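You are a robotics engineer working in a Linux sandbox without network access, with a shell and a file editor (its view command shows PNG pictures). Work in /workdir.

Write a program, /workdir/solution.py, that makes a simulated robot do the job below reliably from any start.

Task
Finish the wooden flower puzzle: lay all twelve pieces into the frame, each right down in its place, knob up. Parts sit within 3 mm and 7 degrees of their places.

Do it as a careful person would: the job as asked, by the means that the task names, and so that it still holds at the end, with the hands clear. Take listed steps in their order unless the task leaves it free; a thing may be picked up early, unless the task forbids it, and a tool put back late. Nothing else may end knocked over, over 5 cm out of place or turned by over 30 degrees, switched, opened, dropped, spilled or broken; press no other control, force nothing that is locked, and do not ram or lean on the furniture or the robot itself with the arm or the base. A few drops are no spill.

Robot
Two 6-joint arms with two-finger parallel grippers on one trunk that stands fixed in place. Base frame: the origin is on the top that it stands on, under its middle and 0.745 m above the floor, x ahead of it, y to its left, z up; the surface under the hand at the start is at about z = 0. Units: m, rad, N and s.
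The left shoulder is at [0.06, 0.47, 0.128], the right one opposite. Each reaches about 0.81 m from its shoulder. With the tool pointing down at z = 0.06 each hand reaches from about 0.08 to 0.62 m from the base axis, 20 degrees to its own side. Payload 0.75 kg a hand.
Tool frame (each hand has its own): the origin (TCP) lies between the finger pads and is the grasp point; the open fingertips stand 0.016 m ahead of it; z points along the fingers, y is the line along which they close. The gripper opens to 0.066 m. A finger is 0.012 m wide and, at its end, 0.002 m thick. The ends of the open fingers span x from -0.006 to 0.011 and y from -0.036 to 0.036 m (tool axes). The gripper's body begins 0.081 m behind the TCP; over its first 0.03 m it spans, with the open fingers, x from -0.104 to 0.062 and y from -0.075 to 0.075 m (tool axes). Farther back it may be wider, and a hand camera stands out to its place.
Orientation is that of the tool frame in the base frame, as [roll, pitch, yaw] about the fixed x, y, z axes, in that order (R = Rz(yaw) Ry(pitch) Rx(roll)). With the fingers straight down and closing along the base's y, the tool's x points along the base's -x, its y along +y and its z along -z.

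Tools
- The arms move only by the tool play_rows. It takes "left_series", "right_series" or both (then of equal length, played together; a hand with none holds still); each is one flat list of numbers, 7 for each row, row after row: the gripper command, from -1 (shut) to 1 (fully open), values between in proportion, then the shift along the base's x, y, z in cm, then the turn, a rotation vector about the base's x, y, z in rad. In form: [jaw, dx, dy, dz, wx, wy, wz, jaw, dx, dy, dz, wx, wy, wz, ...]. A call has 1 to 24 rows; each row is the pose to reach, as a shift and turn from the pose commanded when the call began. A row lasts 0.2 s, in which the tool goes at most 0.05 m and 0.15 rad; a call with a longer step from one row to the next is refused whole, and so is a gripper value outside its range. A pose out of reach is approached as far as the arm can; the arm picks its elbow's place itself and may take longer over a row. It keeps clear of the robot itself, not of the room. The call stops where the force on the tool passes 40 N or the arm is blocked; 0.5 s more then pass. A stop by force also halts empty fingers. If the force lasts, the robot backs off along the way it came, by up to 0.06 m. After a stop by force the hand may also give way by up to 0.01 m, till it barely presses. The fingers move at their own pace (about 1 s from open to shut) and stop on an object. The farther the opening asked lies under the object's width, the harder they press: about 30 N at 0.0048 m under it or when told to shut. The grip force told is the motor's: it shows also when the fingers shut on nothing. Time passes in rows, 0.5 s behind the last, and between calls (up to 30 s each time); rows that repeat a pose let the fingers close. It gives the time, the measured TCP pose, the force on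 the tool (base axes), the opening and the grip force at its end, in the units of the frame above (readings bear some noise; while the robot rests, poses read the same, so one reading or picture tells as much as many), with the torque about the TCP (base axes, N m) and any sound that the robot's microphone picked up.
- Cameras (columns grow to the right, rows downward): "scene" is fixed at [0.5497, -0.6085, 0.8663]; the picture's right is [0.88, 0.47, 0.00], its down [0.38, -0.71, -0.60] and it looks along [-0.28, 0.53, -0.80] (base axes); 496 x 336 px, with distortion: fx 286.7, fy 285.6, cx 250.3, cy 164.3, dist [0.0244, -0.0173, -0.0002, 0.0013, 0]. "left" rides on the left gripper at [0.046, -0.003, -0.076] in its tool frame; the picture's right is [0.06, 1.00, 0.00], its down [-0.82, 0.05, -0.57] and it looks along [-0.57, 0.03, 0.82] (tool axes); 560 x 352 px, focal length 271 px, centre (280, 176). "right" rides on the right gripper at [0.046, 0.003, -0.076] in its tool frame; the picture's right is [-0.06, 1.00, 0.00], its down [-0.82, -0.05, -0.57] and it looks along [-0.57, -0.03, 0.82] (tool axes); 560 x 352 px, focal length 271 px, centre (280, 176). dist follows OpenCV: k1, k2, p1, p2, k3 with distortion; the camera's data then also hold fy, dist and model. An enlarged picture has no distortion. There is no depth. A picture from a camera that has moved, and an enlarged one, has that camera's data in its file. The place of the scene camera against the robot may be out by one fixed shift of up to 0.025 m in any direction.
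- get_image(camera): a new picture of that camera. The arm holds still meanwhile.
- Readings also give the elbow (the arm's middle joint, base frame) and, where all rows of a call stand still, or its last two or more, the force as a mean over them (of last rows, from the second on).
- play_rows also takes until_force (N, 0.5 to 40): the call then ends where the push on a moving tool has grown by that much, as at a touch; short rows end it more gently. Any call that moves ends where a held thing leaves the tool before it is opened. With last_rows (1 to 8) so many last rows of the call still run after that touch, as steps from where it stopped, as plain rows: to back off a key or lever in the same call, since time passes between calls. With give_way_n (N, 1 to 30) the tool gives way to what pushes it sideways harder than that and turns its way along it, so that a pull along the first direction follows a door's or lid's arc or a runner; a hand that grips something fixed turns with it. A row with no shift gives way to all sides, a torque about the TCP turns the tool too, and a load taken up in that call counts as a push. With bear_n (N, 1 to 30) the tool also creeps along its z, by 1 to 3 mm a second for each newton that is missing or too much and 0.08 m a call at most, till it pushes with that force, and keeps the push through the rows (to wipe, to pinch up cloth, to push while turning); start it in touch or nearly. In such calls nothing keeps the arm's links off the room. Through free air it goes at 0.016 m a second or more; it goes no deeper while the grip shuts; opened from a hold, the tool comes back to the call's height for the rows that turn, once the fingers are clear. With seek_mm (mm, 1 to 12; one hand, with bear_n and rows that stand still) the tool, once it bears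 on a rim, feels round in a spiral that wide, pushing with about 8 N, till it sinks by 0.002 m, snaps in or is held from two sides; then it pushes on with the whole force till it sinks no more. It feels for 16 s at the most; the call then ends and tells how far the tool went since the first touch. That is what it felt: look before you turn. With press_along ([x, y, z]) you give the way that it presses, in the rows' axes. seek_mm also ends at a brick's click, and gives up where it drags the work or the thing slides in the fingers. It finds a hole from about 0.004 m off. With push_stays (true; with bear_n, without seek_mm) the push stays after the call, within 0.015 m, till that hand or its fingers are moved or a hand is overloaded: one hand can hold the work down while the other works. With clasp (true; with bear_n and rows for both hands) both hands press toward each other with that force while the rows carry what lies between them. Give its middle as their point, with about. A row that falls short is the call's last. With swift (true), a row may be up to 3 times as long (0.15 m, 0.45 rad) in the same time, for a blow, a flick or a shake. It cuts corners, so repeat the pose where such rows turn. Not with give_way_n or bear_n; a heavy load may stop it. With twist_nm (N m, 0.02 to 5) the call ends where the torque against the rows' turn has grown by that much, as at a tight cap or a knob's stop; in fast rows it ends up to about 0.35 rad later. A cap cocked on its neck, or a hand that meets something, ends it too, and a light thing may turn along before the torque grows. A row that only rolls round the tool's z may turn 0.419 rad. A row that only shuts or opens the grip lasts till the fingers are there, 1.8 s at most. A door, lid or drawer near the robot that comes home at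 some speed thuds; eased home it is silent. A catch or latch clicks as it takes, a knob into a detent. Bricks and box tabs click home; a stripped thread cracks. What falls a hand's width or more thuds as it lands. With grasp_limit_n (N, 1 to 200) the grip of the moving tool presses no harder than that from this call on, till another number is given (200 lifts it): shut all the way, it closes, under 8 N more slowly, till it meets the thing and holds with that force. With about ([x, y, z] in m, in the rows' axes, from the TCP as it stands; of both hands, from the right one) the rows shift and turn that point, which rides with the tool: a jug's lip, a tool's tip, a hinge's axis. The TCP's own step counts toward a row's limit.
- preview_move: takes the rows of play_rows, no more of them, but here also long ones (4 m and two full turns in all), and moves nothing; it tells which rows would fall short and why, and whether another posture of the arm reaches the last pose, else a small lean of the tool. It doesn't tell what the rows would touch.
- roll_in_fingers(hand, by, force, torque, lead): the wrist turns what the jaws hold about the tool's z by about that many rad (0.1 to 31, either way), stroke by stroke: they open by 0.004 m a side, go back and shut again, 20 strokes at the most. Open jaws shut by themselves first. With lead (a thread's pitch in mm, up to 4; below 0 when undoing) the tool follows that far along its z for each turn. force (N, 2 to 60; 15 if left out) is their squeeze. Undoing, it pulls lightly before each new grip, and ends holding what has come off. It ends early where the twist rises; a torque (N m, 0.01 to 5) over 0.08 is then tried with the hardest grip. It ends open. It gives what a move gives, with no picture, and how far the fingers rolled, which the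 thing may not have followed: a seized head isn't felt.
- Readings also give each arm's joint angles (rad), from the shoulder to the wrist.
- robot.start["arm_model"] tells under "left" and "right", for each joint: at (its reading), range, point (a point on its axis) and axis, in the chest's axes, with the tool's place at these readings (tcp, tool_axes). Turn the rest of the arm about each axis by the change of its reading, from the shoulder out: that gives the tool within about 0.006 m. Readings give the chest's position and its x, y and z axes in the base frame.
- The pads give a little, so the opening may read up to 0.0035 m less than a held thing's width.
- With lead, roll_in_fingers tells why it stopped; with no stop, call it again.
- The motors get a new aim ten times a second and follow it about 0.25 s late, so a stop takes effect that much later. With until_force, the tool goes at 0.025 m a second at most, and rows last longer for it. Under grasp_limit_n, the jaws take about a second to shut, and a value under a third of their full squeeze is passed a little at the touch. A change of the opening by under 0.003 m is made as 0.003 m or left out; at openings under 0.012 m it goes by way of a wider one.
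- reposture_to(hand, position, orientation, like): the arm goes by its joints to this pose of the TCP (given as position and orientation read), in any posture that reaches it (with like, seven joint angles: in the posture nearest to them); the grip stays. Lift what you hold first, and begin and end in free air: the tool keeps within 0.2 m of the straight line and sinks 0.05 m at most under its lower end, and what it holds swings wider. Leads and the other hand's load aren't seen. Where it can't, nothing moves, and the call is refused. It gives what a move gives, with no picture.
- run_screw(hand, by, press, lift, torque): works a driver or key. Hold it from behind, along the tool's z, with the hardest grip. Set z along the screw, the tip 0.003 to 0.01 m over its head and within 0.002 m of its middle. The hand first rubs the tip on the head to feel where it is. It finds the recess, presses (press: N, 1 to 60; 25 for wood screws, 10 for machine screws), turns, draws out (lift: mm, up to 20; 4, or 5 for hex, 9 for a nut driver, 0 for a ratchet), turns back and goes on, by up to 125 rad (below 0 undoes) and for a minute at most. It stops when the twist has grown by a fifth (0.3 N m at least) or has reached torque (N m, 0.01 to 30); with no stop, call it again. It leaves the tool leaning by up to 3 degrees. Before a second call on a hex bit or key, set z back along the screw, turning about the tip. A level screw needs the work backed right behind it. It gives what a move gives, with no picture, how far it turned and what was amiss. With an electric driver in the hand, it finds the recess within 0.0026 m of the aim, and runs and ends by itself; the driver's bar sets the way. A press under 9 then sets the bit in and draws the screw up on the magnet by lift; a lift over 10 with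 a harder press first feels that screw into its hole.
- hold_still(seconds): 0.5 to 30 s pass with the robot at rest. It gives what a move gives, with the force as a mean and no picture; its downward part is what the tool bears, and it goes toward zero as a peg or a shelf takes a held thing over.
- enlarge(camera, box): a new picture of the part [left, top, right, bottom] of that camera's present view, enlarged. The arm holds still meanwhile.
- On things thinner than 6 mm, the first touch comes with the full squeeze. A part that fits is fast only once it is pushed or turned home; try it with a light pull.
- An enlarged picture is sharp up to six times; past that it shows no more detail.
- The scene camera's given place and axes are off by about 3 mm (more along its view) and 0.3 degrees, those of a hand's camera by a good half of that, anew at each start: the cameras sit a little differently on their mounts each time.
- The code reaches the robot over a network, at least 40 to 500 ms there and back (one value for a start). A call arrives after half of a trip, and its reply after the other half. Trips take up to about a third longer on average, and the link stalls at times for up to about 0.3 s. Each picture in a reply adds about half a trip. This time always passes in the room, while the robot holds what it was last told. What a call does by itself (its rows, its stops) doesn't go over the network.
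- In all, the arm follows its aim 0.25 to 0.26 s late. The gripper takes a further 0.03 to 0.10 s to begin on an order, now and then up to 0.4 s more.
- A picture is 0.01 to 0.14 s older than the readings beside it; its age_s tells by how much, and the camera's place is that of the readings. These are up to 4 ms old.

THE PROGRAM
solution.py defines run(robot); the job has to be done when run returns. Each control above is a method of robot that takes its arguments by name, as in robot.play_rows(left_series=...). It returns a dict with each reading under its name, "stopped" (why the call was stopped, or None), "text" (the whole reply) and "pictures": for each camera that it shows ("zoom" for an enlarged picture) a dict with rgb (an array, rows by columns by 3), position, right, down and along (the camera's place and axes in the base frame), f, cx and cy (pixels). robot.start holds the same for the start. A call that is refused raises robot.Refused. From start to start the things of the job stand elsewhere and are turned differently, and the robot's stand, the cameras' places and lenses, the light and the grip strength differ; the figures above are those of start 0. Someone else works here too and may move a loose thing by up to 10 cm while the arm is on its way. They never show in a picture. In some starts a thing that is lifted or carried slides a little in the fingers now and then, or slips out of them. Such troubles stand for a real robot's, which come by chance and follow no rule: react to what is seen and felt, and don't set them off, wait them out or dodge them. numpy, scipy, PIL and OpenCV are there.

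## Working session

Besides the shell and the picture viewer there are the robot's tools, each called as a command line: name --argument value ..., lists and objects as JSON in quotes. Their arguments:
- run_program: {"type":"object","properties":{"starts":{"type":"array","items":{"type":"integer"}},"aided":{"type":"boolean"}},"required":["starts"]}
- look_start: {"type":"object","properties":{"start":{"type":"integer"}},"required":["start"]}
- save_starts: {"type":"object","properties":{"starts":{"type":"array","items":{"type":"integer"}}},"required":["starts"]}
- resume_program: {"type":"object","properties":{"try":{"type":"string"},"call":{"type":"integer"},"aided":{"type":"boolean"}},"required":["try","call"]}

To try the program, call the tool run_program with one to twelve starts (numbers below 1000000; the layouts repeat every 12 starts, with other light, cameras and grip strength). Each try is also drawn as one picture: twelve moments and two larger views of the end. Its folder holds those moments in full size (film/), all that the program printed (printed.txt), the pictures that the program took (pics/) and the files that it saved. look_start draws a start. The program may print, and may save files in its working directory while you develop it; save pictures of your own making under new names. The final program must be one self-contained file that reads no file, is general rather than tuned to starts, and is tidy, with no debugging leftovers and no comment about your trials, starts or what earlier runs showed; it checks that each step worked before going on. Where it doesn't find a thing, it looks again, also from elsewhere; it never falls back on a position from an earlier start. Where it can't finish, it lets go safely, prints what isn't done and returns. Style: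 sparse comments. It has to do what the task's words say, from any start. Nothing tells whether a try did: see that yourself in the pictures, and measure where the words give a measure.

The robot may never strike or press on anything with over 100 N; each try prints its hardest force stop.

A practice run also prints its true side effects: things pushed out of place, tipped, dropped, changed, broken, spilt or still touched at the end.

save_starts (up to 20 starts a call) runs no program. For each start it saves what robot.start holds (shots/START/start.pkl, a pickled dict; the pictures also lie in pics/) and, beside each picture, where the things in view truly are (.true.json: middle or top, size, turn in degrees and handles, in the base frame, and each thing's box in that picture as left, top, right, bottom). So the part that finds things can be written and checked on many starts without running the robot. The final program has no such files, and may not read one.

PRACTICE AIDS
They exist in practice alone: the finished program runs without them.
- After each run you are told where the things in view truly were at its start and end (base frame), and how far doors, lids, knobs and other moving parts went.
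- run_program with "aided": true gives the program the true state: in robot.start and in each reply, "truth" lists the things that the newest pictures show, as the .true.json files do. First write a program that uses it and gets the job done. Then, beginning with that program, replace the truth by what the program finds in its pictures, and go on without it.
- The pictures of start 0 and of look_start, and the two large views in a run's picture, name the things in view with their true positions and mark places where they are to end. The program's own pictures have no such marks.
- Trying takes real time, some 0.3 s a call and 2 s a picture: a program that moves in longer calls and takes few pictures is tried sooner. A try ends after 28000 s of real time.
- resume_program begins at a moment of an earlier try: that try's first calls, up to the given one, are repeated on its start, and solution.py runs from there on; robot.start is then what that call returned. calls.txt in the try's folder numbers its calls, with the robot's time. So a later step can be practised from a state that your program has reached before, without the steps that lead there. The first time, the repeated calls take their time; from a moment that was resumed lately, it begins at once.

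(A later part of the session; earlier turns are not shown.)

View /workdir/runs/003_start0/film.png

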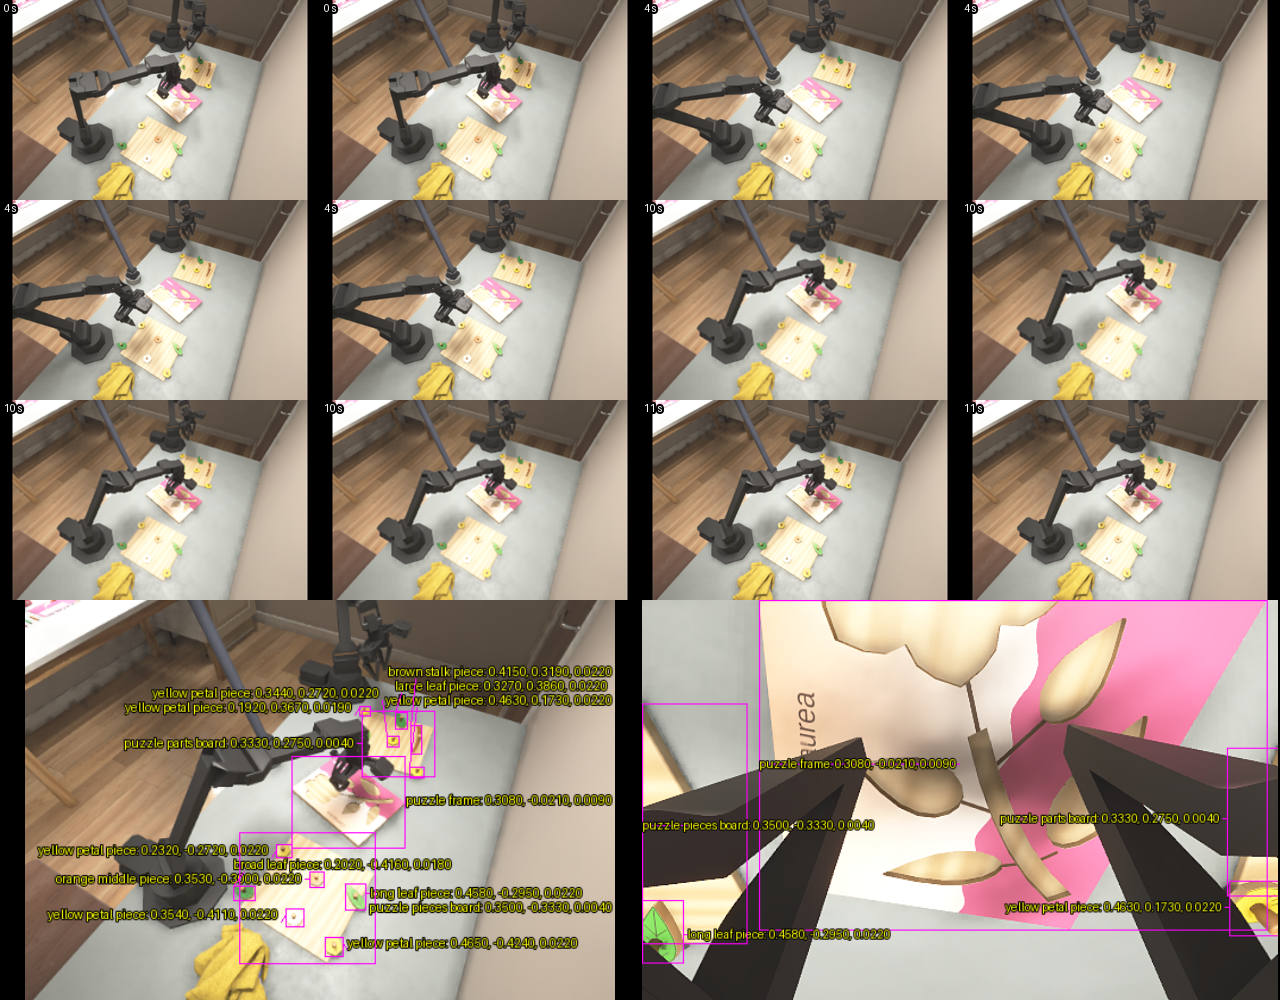

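```bash
cd /workdir; python3 -c "
import cv2,numpy as np
d='runs/003_start0/pics/'
ims=[cv2.resize(cv2.imread(d+n+'.png'),(840,528),interpolation=cv2.INTER_CUBIC) for n in ['002_left','004_right','006_zoom','008_right','010_right','014_zoom']]
cv2.imwrite('pics/a.png',np.vstack([np.hstack(ims[i*2:i*2+2]) for i in range(3)]))
"
```

```text
(no output)
```

View /workdir/pics/a.png

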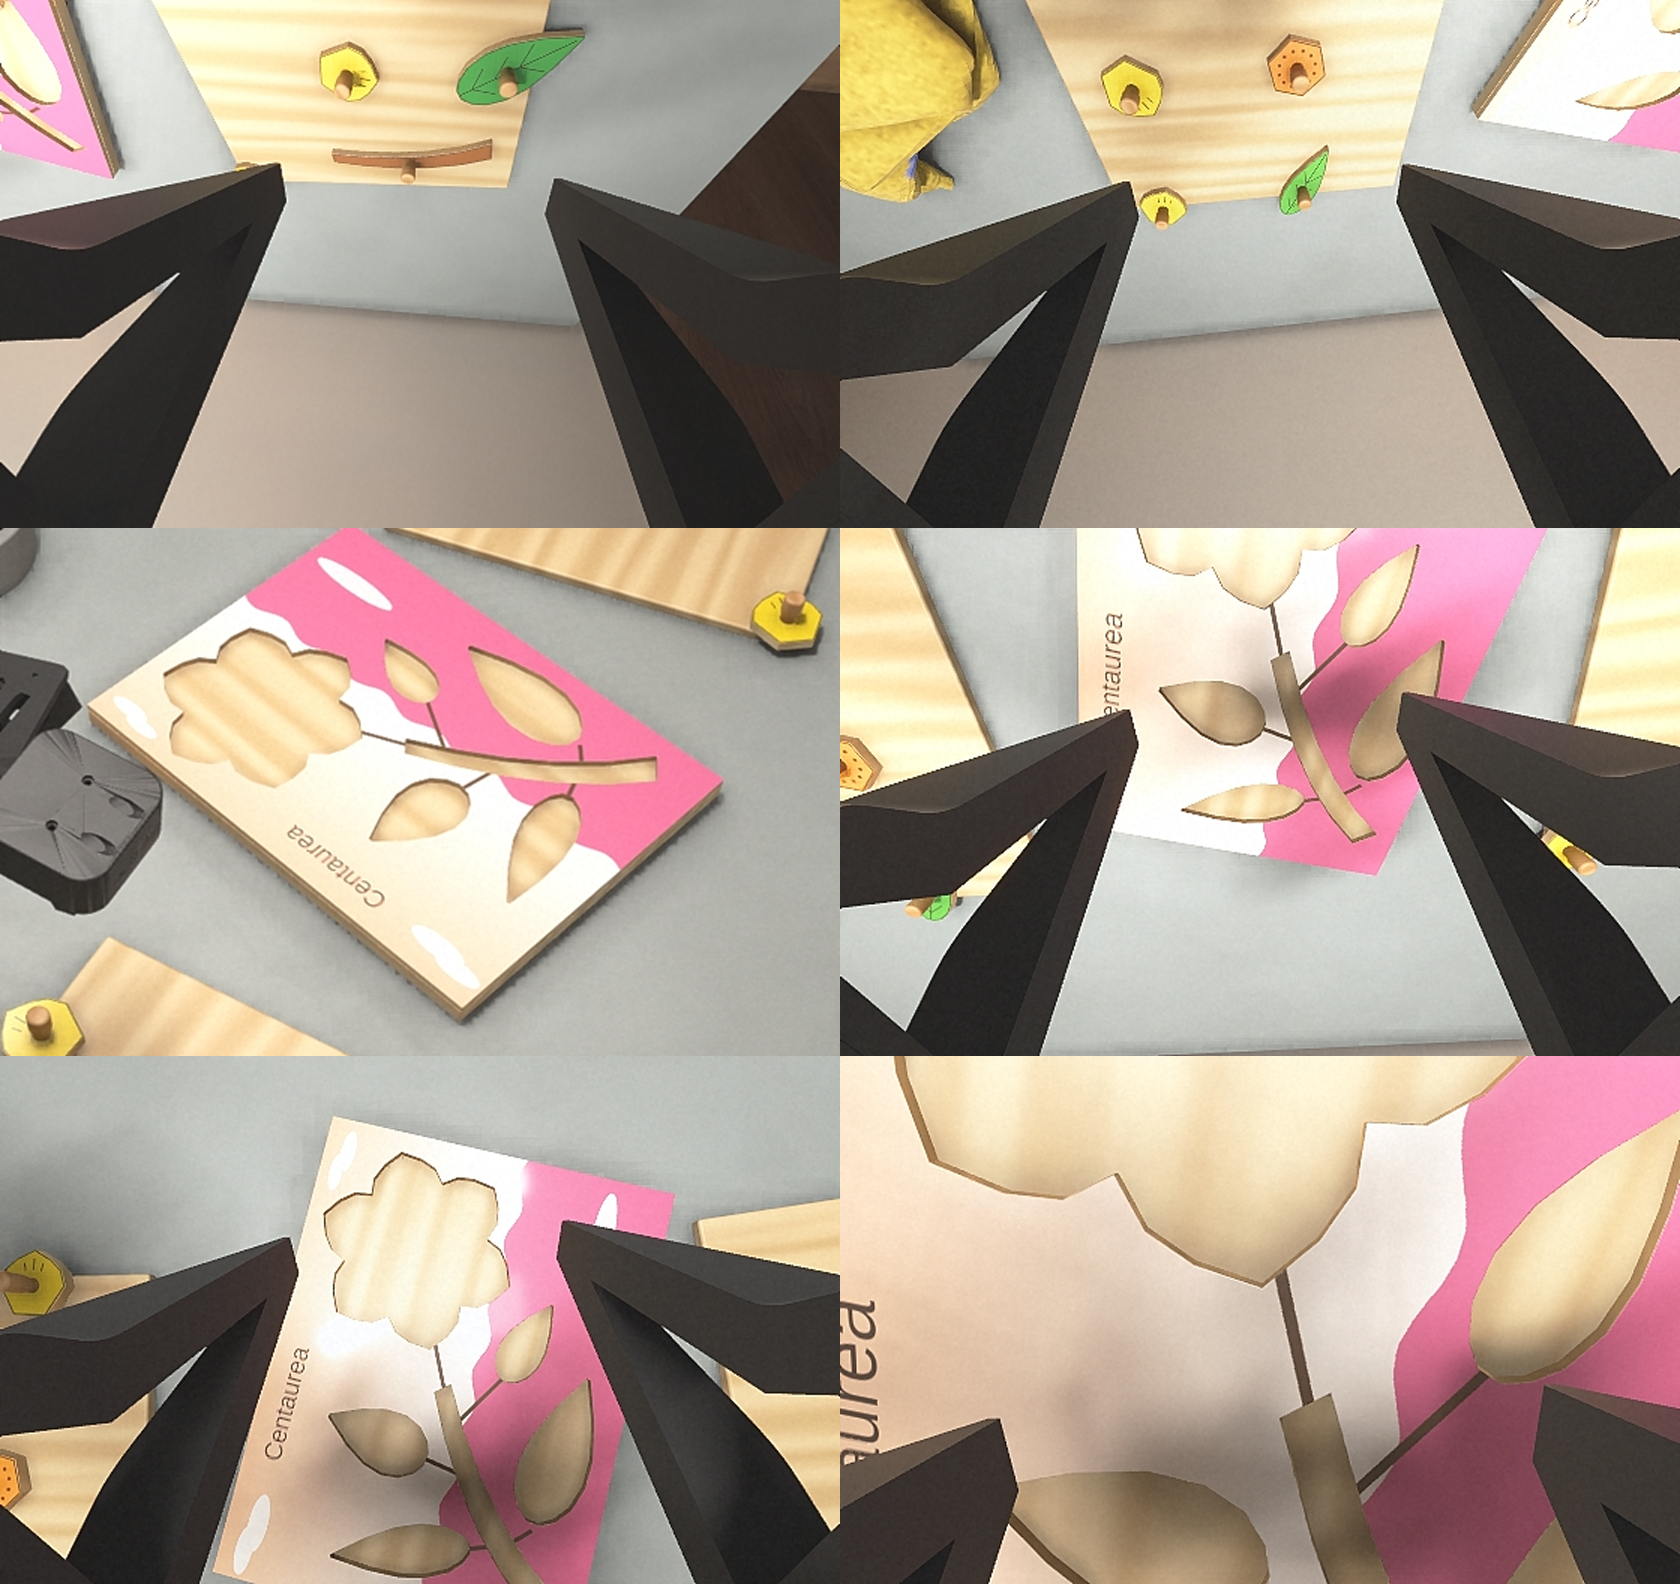

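```bash
cd /workdir; python3 -c "
import json
S=set()
for s in range(12):
    t=json.load(open(f'shots/{s}/pics/000_scene.true.json'))
    for x in t['things']: S.add((x['name'],tuple(x['size'])))
for s in sorted(S): print(s)
import pickle
for s in range(12):
    d=pickle.load(open(f'shots/{s}/start.pkl','rb'))
    print([(c,p['f'],p['cx'],p['cy'],p.get('dist')) for c,p in d['pictures'].items() if c!='scene'])
"
mkdir -p dev; cat > dev/base0.py <<'EOF'
import numpy as np, pickle, time
from scipy.spatial.transform import Rotation as Rot

def down(yaw, pitch=0.0):
    return Rot.from_euler('z', yaw) * Rot.from_euler('y', pitch) * Rot.from_euler('xyz', [np.pi, 0, np.pi])

class Arm:
    def __init__(s, robot, side):
        s.robot, s.side = robot, side
        s.p = np.array(robot.start[side+'_position'])
        s.R = Rot.from_euler('xyz', robot.start[side+'_orientation'])
        s.jaw = 1.0
    def go(s, p, R, jaw=None, hold=1, step=0.04, **kw):
        if jaw is not None: s.jaw = jaw
        d = np.array(p)-s.p; w = (R*s.R.inv()).as_rotvec()
        n = int(max(1, np.ceil(np.linalg.norm(d)/step), np.ceil(np.linalg.norm(w)/0.145)))
        rows = []
        for i in list(range(1, n+1))+[n]*hold:
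            rows += [s.jaw, *(100*d*i/n), *(w*i/n)]
        r = s.robot.play_rows(**{s.side+'_series': [float(x) for x in rows]}, **kw)
        s.p, s.R = np.array(p, float), R
        s.r = r
        print(s.side, 'cmd', np.round(p,4), np.round(R.as_euler('xyz'),3), 'got', r[s.side+'_position'], r[s.side+'_orientation'], r[s.side+'_wrist_force'], r['stopped'], r['time'])
        return r
EOF
cat dev/base0.py > solution.py; cat >> solution.py <<'EOF'

def mosaic(robot, cam, x0, y0, nx, ny, z):
    w, h = 560//z, 352//z
    out = []
    for j in range(ny):
        for i in range(nx):
            out.append(robot.enlarge(camera=cam, box=[x0+i*(w-4), y0+j*(h-4), x0+i*(w-4)+w, y0+j*(h-4)+h])['pictures']['zoom'])
    return out

def run(robot):
    log = {}
    T = robot.start['truth']
    L, R = Arm(robot,'left'), Arm(robot,'right')
    L.go([0.25,0.40,0.25], down(0, 0))
    F = T[0]
    yaw = (np.radians(F['yaw'])+np.pi/2)%np.pi-np.pi/2
    r = R.go([F['centre'][0], F['centre'][1], 0.25], down(yaw,0.605))
    log['frame'] = [r, robot.get_image(camera='right')['pictures']['right'], mosaic(robot,'right',172,40,2,4,5)]
    for name, arm in (('puzzle pieces board', R), ('puzzle parts board', L)):
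        B = [t for t in T if t['name']==name][0]
        r = arm.go([B['centre'][0], B['centre'][1], 0.30], down(0,0.605))
        log[name] = [r, robot.get_image(camera=arm.side)['pictures'][arm.side], mosaic(robot,arm.side,172,70,2,3,5)]
    log['truth'] = T
    pickle.dump(log, open('log.pkl','wb'))
EOF
```

```text
('broad leaf piece', (0.062, 0.036, 0.027))
('brown stalk piece', (0.136, 0.024, 0.027))
('large leaf piece', (0.088, 0.04, 0.027))
('long leaf piece', (0.079, 0.03, 0.027))
('orange middle piece', (0.036, 0.041, 0.027))
('puzzle frame', (0.28, 0.21, 0.018))
('puzzle parts board', (0.25, 0.25, 0.008))
('puzzle pieces board', (0.25, 0.25, 0.008))
('small leaf piece', (0.052, 0.026, 0.027))
('yellow petal piece', (0.041, 0.042, 0.027))
[('right', 271.0, 280.0, 176.0, None), ('left', 271.0, 280.0, 176.0, None)]
[('right', 271.0, 280.0, 176.0, None), ('left', 271.0, 280.0, 176.0, None)]
[('right', 271.0, 280.0, 176.0, None), ('left', 271.0, 280.0, 176.0, None)]
[('right', 271.0, 280.0, 176.0, None), ('left', 271.0, 280.0, 176.0, None)]
[('right', 271.0, 280.0, 176.0, None), ('left', 271.0, 280.0, 176.0, None)]
[('right', 271.0, 280.0, 176.0, None), ('left', 271.0, 280.0, 176.0, None)]
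[('right', 271.0, 280.0, 176.0, None), ('left', 271.0, 280.0, 176.0, None)]
[('right', 271.0, 280.0, 176.0, None), ('left', 271.0, 280.0, 176.0, None)]
[('right', 271.0, 280.0, 176.0, None), ('left', 271.0, 280.0, 176.0, None)]
[('right', 271.0, 280.0, 176.0, None), ('left', 271.0, 280.0, 176.0, None)]
[('right', 271.0, 280.0, 176.0, None), ('left', 271.0, 280.0, 176.0, None)]
[('right', 271.0, 280.0, 176.0, None), ('left', 271.0, 280.0, 176.0, None)]
```

run_program --starts '[8,11]' --aided true

```text
start 8: the program ran to its end; ended at 12 s after 27 calls; force stops 0; side effects: none; picture: runs/004_start8/film.png
truly, at the start (base frame, m): puzzle frame middle [0.341, -0.006, 0.009], turned 17.0 degrees; yellow petal piece middle [0.46, 0.185, 0.022], turned -27.0 degrees; yellow petal piece middle [0.378, 0.241, 0.022], turned -156.0 degrees; yellow petal piece middle [0.267, 0.398, 0.022], turned 36.0 degrees; yellow petal piece middle [0.428, -0.398, 0.022], turned 167.0 degrees; yellow petal piece middle [0.386, -0.31, 0.022], turned 24.0 degrees; yellow petal piece middle [0.269, -0.262, 0.022], turned -110.0 degrees; orange middle piece middle [0.356, -0.2, 0.022], turned -144.0 degrees; large leaf piece middle [0.381, 0.363, 0.022], turned 74.0 degrees; long leaf piece middle [0.469, -0.297, 0.022], turned -165.0 degrees; broad leaf piece middle [0.204, -0.394, 0.014], turned -67.0 degrees; small leaf piece middle [0.263, 0.276, 0.022], turned 4.0 degrees; brown stalk piece middle [0.49, 0.341, 0.02], turned 30.0 degrees; puzzle parts board middle [0.35, 0.275, 0.004], turned -90.0 degrees; puzzle pieces board middle [0.35, -0.315, 0.004], turned -90.0 degrees
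truly, at the end (base frame, m): puzzle frame middle [0.341, -0.006, 0.009], turned 17.0 degrees; yellow petal piece middle [0.46, 0.185, 0.022], turned -27.0 degrees; yellow petal piece middle [0.378, 0.241, 0.022], turned -156.0 degrees; yellow petal piece middle [0.267, 0.398, 0.022], turned 36.0 degrees; yellow petal piece middle [0.428, -0.398, 0.022], turned 167.0 degrees; yellow petal piece middle [0.386, -0.31, 0.022], turned 24.0 degrees; yellow petal piece middle [0.269, -0.262, 0.022], turned -110.0 degrees; orange middle piece middle [0.356, -0.2, 0.022], turned -144.0 degrees; large leaf piece middle [0.381, 0.363, 0.022], turned 74.0 degrees; long leaf piece middle [0.469, -0.297, 0.022], turned -165.0 degrees; broad leaf piece middle [0.204, -0.394, 0.014], turned -67.0 degrees; small leaf piece middle [0.263, 0.276, 0.022], turned 4.0 degrees; brown stalk piece middle [0.49, 0.341, 0.02], turned 30.0 degrees; puzzle parts board middle [0.35, 0.275, 0.004], turned -90.0 degrees; puzzle pieces board middle [0.35, -0.315, 0.004], turned -90.0 degrees; yellow t-shirt middle [0.305, -0.586, 0.028], its own corners (two of the hem, then the upper outer ends) [[0.242, -0.568, 0.002], [0.271, -0.655, 0.002], [0.301, -0.682, 0.001], [0.261, -0.504, 0.001]], the middle of its top edge [0.405, -0.607, 0.002], 20% lying open
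left cmd [0.25 0.4  0.25] [3.142 0.    3.142] got [0.2524, 0.4005, 0.2559] [-3.135, 0.007, 3.14] [4.3, -3.2, 3.2] None 2.2
right cmd [ 0.341 -0.006  0.25 ] [ 3.142 -0.605 -2.845] got [0.2961, -0.0581, 0.2602] [-3.11, -0.206, -3.051] [-9.1, -13.3, -7.1] None 3.3
right cmd [ 0.35  -0.315  0.3  ] [ 3.142 -0.605  3.142] got [0.3066, -0.3643, 0.3148] [-3.117, -0.215, 2.943] [7.1, 2.9, 5.3] None 7.5
left cmd [0.35  0.275 0.3  ] [ 3.142 -0.605  3.142] got [0.3318, 0.2997, 0.2922] [-3.136, -0.496, -3.133] [-9.2, 5.3, -5.3] None 10.6

start 11: the program ran to its end; ended at 12 s after 27 calls; force stops 0; side effects: none; picture: runs/004_start11/film.png
truly, at the start (base frame, m): puzzle frame middle [0.323, -0.021, 0.009], turned -88.0 degrees; yellow petal piece middle [0.434, 0.188, 0.022], turned 40.0 degrees; yellow petal piece middle [0.35, 0.204, 0.022], turned -160.0 degrees; yellow petal piece middle [0.256, 0.4, 0.022], turned 30.0 degrees; yellow petal piece middle [0.433, -0.367, 0.022], turned -127.0 degrees; yellow petal piece middle [0.36, -0.424, 0.022], turned -28.0 degrees; yellow petal piece middle [0.16, -0.356, 0.014], turned -159.0 degrees; orange middle piece middle [0.353, -0.252, 0.022], turned -79.0 degrees; large leaf piece middle [0.321, 0.283, 0.022], turned 8.0 degrees; long leaf piece middle [0.433, -0.271, 0.022], turned -114.0 degrees; broad leaf piece middle [0.277, -0.385, 0.022], turned 111.0 degrees; small leaf piece middle [0.162, 0.29, 0.014], turned -82.0 degrees; brown stalk piece middle [0.399, 0.346, 0.022], turned -93.0 degrees; puzzle parts board middle [0.35, 0.275, 0.004], turned -90.0 degrees; puzzle pieces board middle [0.355, -0.322, 0.004], turned -89.0 degrees
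truly, at the end (base frame, m): puzzle frame middle [0.323, -0.021, 0.009], turned -88.0 degrees; yellow petal piece middle [0.434, 0.188, 0.022], turned 40.0 degrees; yellow petal piece middle [0.35, 0.204, 0.022], turned -160.0 degrees; yellow petal piece middle [0.256, 0.4, 0.022], turned 30.0 degrees; yellow petal piece middle [0.433, -0.367, 0.022], turned -127.0 degrees; yellow petal piece middle [0.36, -0.424, 0.022], turned -28.0 degrees; yellow petal piece middle [0.16, -0.356, 0.014], turned -159.0 degrees; orange middle piece middle [0.353, -0.252, 0.022], turned -79.0 degrees; large leaf piece middle [0.321, 0.283, 0.022], turned 8.0 degrees; long leaf piece middle [0.433, -0.271, 0.022], turned -114.0 degrees; broad leaf piece middle [0.277, -0.385, 0.022], turned 111.0 degrees; small leaf piece middle [0.162, 0.29, 0.014], turned -82.0 degrees; brown stalk piece middle [0.399, 0.346, 0.022], turned -93.0 degrees; puzzle parts board middle [0.35, 0.275, 0.004], turned -90.0 degrees; puzzle pieces board middle [0.355, -0.322, 0.004], turned -89.0 degrees; yellow t-shirt middle [0.305, -0.586, 0.028], its own corners (two of the hem, then the upper outer ends) [[0.242, -0.568, 0.002], [0.271, -0.655, 0.002], [0.301, -0.682, 0.001], [0.261, -0.504, 0.001]], the middle of its top edge [0.405, -0.607, 0.002], 20% lying open
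left cmd [0.25 0.4  0.25] [3.142 0.    3.142] got [0.2508, 0.3992, 0.2544] [-3.131, 0.005, -3.141] [3.9, -3.2, 3.3] None 2.0
right cmd [ 0.323 -0.021  0.25 ] [ 3.142 -0.605  1.606] got [0.3269, -0.0197, 0.2426] [-3.138, -0.56, 1.593] [8.1, 8.4, 3.3] None 5.3
right cmd [ 0.355 -0.322  0.3  ] [ 3.142 -0.605  3.142] got [0.3477, -0.2664, 0.2936] [-3.142, -0.606, 2.85] [-10.2, -2.9, -4.6] None 9.0
left cmd [0.35  0.275 0.3  ] [ 3.142 -0.605  3.142] got [0.3323, 0.2989, 0.2915] [-3.137, -0.494, -3.135] [-7.9, 4.0, -5.6] None 11.5
```

```bash
cd /workdir; cat > dev/mos.py <<'EOF'
import pickle,cv2,numpy as np,sys
def stitch(tiles,Z=5):
    f=271*Z
    M=np.zeros((352*Z,560*Z,3),np.uint8)
    for t in tiles:
        k=f/t['f']
        A=np.array([[k,0,280*Z-k*t['cx']],[0,k,176*Z-k*t['cy']]])
        w=cv2.warpAffine(t['rgb'],A,(560*Z,352*Z),flags=cv2.INTER_CUBIC)
        m=np.zeros(t['rgb'].shape[:2],np.uint8); m[3:-3,3:-3]=1
        m=cv2.warpAffine(m,A,(560*Z,352*Z),flags=cv2.INTER_NEAREST)>0
        M[m]=w[m]
    return M
if __name__=='__main__':
    L=pickle.load(open('runs/004_start11/log.pkl','rb'))
    r,p,t=L['frame']
    print(r['text'])
    for x in t: print(x['rgb'].shape,x['f'],x['cx'],x['cy'])
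    M=stitch(t)
    cv2.imwrite('pics/frame11.png',M[200:1530,860:1960,::-1])
EOF
python3 dev/mos.py
```

```text
time: 5.3
left_position: [0.2505, 0.3994, 0.254]
left_orientation: [-3.131, 0.004, -3.141]
left_wrist_force: [3.1, -3.4, 2.2]
left_ft_torque: [0.0, -0.1, 0.12]
left_gripper_width: 0.066
left_grasp_force: 0.0
left_joint angles: [0.346, -0.515, 0.0, 1.967, 0.009, 1.682, 0.346]
left_elbow: [-0.03, 0.5029, 0.4181]
right_position: [0.3269, -0.0197, 0.2426]
right_orientation: [-3.138, -0.56, 1.593]
right_wrist_force: [8.1, 8.4, 3.3]
right_ft_torque: [-0.06, 0.06, 0.1]
right_gripper_width: 0.066
right_grasp_force: 0.0
right_joint angles: [0.906, 0.271, 0.0, 1.264, 0.377, 1.183, 2.382]
right_elbow: [0.1449, -0.362, 0.4011]
right joints allow a turn about the tool's z of: [0.524, -5.411]
chest position: [0.0, -0.0001, 0.128]
chest axes: [[1.0, 0.0, 0.0], [0.0, 1.0, 0.0], [0.0, 0.0, 1.0]]
(352, 560, 3) 1355.2 540.0 681.0
(352, 560, 3) 1355.2 0.0 681.0
(352, 560, 3) 1355.2 540.0 351.0
(352, 560, 3) 1355.2 0.0 351.0
(352, 560, 3) 1355.2 540.0 21.0
(352, 560, 3) 1355.2 0.0 21.0
(352, 560, 3) 1355.2 540.0 -309.0
(352, 560, 3) 1355.2 0.0 -309.0
```

View /workdir/pics/frame11.png

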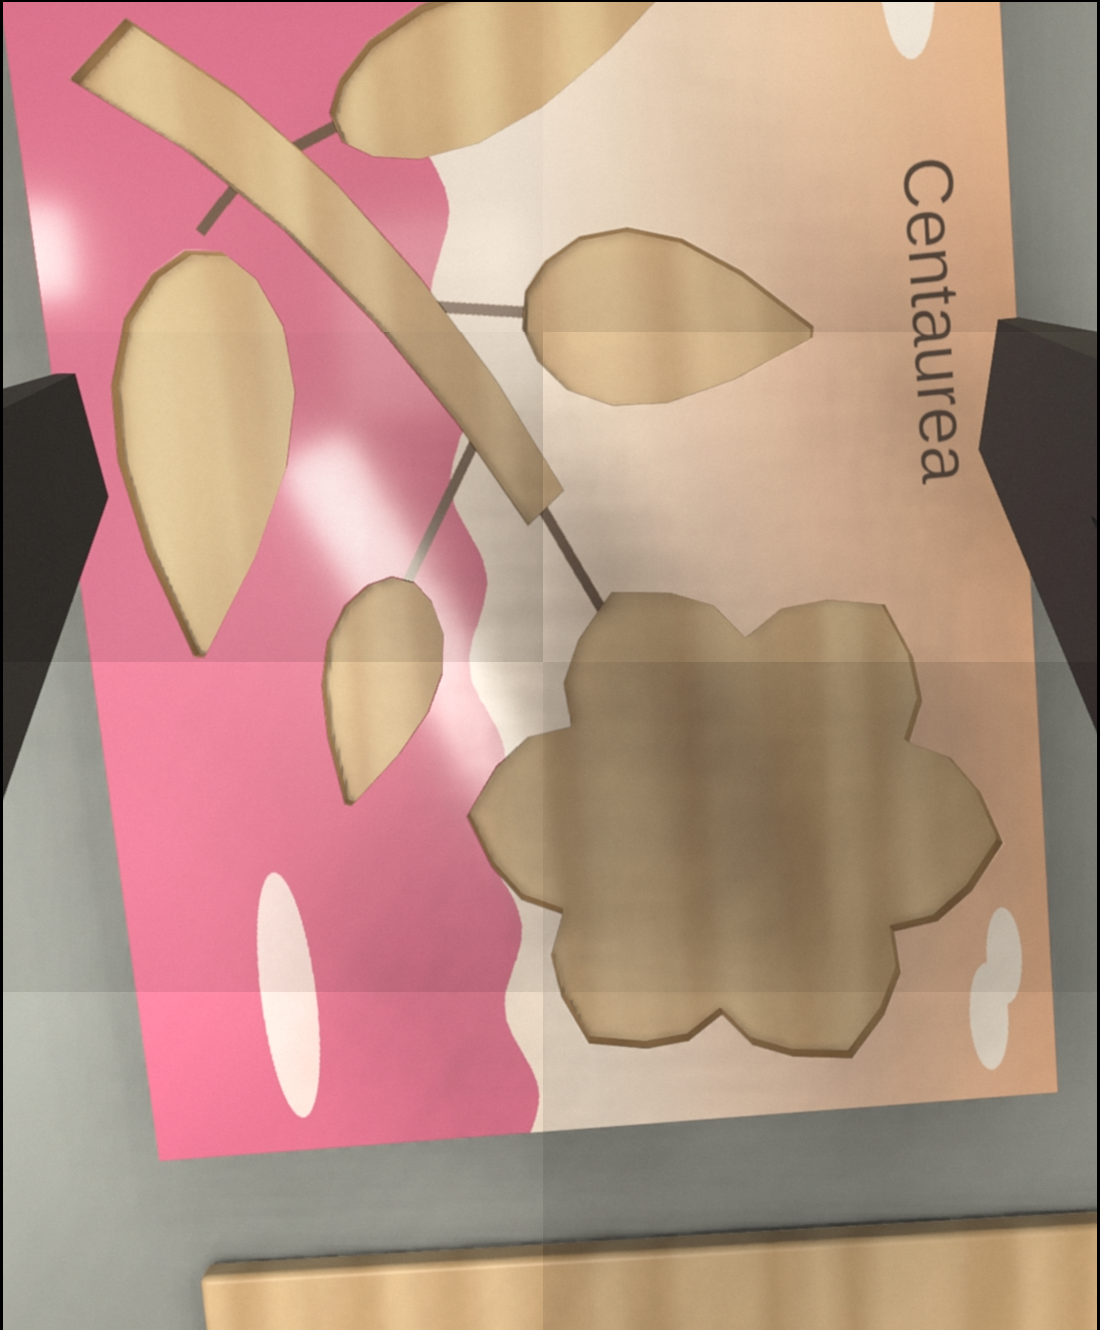

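```bash
cd /workdir; cat dev/base0.py > solution.py; cat >> solution.py <<'EOF'

def mosaic(robot, cam, x0, y0, nx, ny, z):
    w, h = 560//z, 352//z
    out = []
    for j in range(ny):
        for i in range(nx):
            out.append(robot.enlarge(camera=cam, box=[x0+i*(w-4), y0+j*(h-4), x0+i*(w-4)+w, y0+j*(h-4)+h])['pictures']['zoom'])
    return out

def run(robot):
    log = {}
    T = robot.start['truth']
    L, R = Arm(robot,'left'), Arm(robot,'right')
    L.go([0.25,0.40,0.25], down(0, 0))
    F = T[0]
    yaw = (np.radians(F['yaw'])+np.pi/2)%np.pi-np.pi/2
    r = R.go([F['centre'][0], F['centre'][1]+0.035, 0.26], down(yaw,0.605), hold=3)
    log['frame'] = [r, robot.get_image(camera='right')['pictures']['right'], mosaic(robot,'right',172,10,2,4,5)]
    r = R.go([0.345,-0.32, 0.28], down(-1.57,0.55), hold=3)
    log['right'] = [r, robot.get_image(camera='right')['pictures']['right'], mosaic(robot,'right',120,10,3,4,5)]
    r = L.go([0.345,0.28, 0.28], down(1.57,0.55), hold=3)
    log['left'] = [r, robot.get_image(camera='left')['pictures']['left'], mosaic(robot,'left',120,10,3,4,5)]
    log['truth'] = T
    pickle.dump(log, open('log.pkl','wb'))
EOF
```

```text
(no output)
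```

run_program --starts '[11]' --aided true

```text
start 11: the program ran to its end; ended at 17 s after 39 calls; force stops 0; side effects: none; picture: runs/005_start11/film.png
truly, at the start (base frame, m): puzzle frame middle [0.323, -0.021, 0.009], turned -88.0 degrees; yellow petal piece middle [0.434, 0.188, 0.022], turned 40.0 degrees; yellow petal piece middle [0.35, 0.204, 0.022], turned -160.0 degrees; yellow petal piece middle [0.256, 0.4, 0.022], turned 30.0 degrees; yellow petal piece middle [0.433, -0.367, 0.022], turned -127.0 degrees; yellow petal piece middle [0.36, -0.424, 0.022], turned -28.0 degrees; yellow petal piece middle [0.16, -0.356, 0.014], turned -159.0 degrees; orange middle piece middle [0.353, -0.252, 0.022], turned -79.0 degrees; large leaf piece middle [0.321, 0.283, 0.022], turned 8.0 degrees; long leaf piece middle [0.433, -0.271, 0.022], turned -114.0 degrees; broad leaf piece middle [0.277, -0.385, 0.022], turned 111.0 degrees; small leaf piece middle [0.162, 0.29, 0.014], turned -82.0 degrees; brown stalk piece middle [0.399, 0.346, 0.022], turned -93.0 degrees; puzzle parts board middle [0.35, 0.275, 0.004], turned -90.0 degrees; puzzle pieces board middle [0.355, -0.322, 0.004], turned -89.0 degrees
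truly, at the end (base frame, m): puzzle frame middle [0.323, -0.021, 0.009], turned -88.0 degrees; yellow petal piece middle [0.434, 0.188, 0.022], turned 40.0 degrees; yellow petal piece middle [0.35, 0.204, 0.022], turned -160.0 degrees; yellow petal piece middle [0.256, 0.4, 0.022], turned 30.0 degrees; yellow petal piece middle [0.433, -0.367, 0.022], turned -127.0 degrees; yellow petal piece middle [0.36, -0.424, 0.022], turned -28.0 degrees; yellow petal piece middle [0.16, -0.356, 0.014], turned -159.0 degrees; orange middle piece middle [0.353, -0.252, 0.022], turned -79.0 degrees; large leaf piece middle [0.321, 0.283, 0.022], turned 8.0 degrees; long leaf piece middle [0.433, -0.271, 0.022], turned -114.0 degrees; broad leaf piece middle [0.277, -0.385, 0.022], turned 111.0 degrees; brown stalk piece middle [0.399, 0.346, 0.022], turned -93.0 degrees; puzzle pieces board middle [0.355, -0.322, 0.004], turned -89.0 degrees; puzzle parts board middle [0.35, 0.275, 0.004], turned -90.0 degrees; yellow t-shirt middle [0.305, -0.586, 0.028], its own corners (two of the hem, then the upper outer ends) [[0.242, -0.568, 0.002], [0.271, -0.655, 0.002], [0.301, -0.682, 0.001], [0.261, -0.504, 0.001]], the middle of its top edge [0.405, -0.607, 0.002], 20% lying open
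left cmd [0.25 0.4  0.25] [3.142 0.    3.142] got [0.2509, 0.3992, 0.254] [-3.129, 0.005, -3.14] [4.0, -3.0, 3.3] None 2.0
right cmd [0.323 0.014 0.26 ] [ 3.142 -0.605  1.606] got [0.3267, 0.0156, 0.2501] [-3.135, -0.557, 1.593] [8.5, 9.9, 3.9] None 5.6
right cmd [ 0.345 -0.32   0.28 ] [ 3.142 -0.55   1.572] got [0.3466, -0.3194, 0.2833] [-3.135, -0.532, 1.557] [7.1, 2.2, 2.8] None 9.7
left cmd [0.345 0.28  0.28 ] [ 3.142 -0.55  -1.572] got [0.3444, 0.2833, 0.2796] [3.132, -0.524, -1.56] [-5.9, 3.1, -4.6] None 15.2
```

```bash
cd /workdir; python3 -c "
import sys; sys.path.insert(0,'dev')
from mos import *
L=pickle.load(open('runs/005_start11/log.pkl','rb'))
M=stitch(L['frame'][2]); cv2.imwrite('pics/frame11_full.png',M[:,:,::-1]); cv2.imwrite('pics/frame11.png',M[50:1400,860:1960,::-1])
for k in ('left','right'):
    M=stitch(L[k][2]); cv2.imwrite(f'pics/{k}11_full.png',M[:,:,::-1]); cv2.imwrite(f'pics/{k}11.png',M[50:1400,600:2250,::-1])
"
```

```text
(no output)
```

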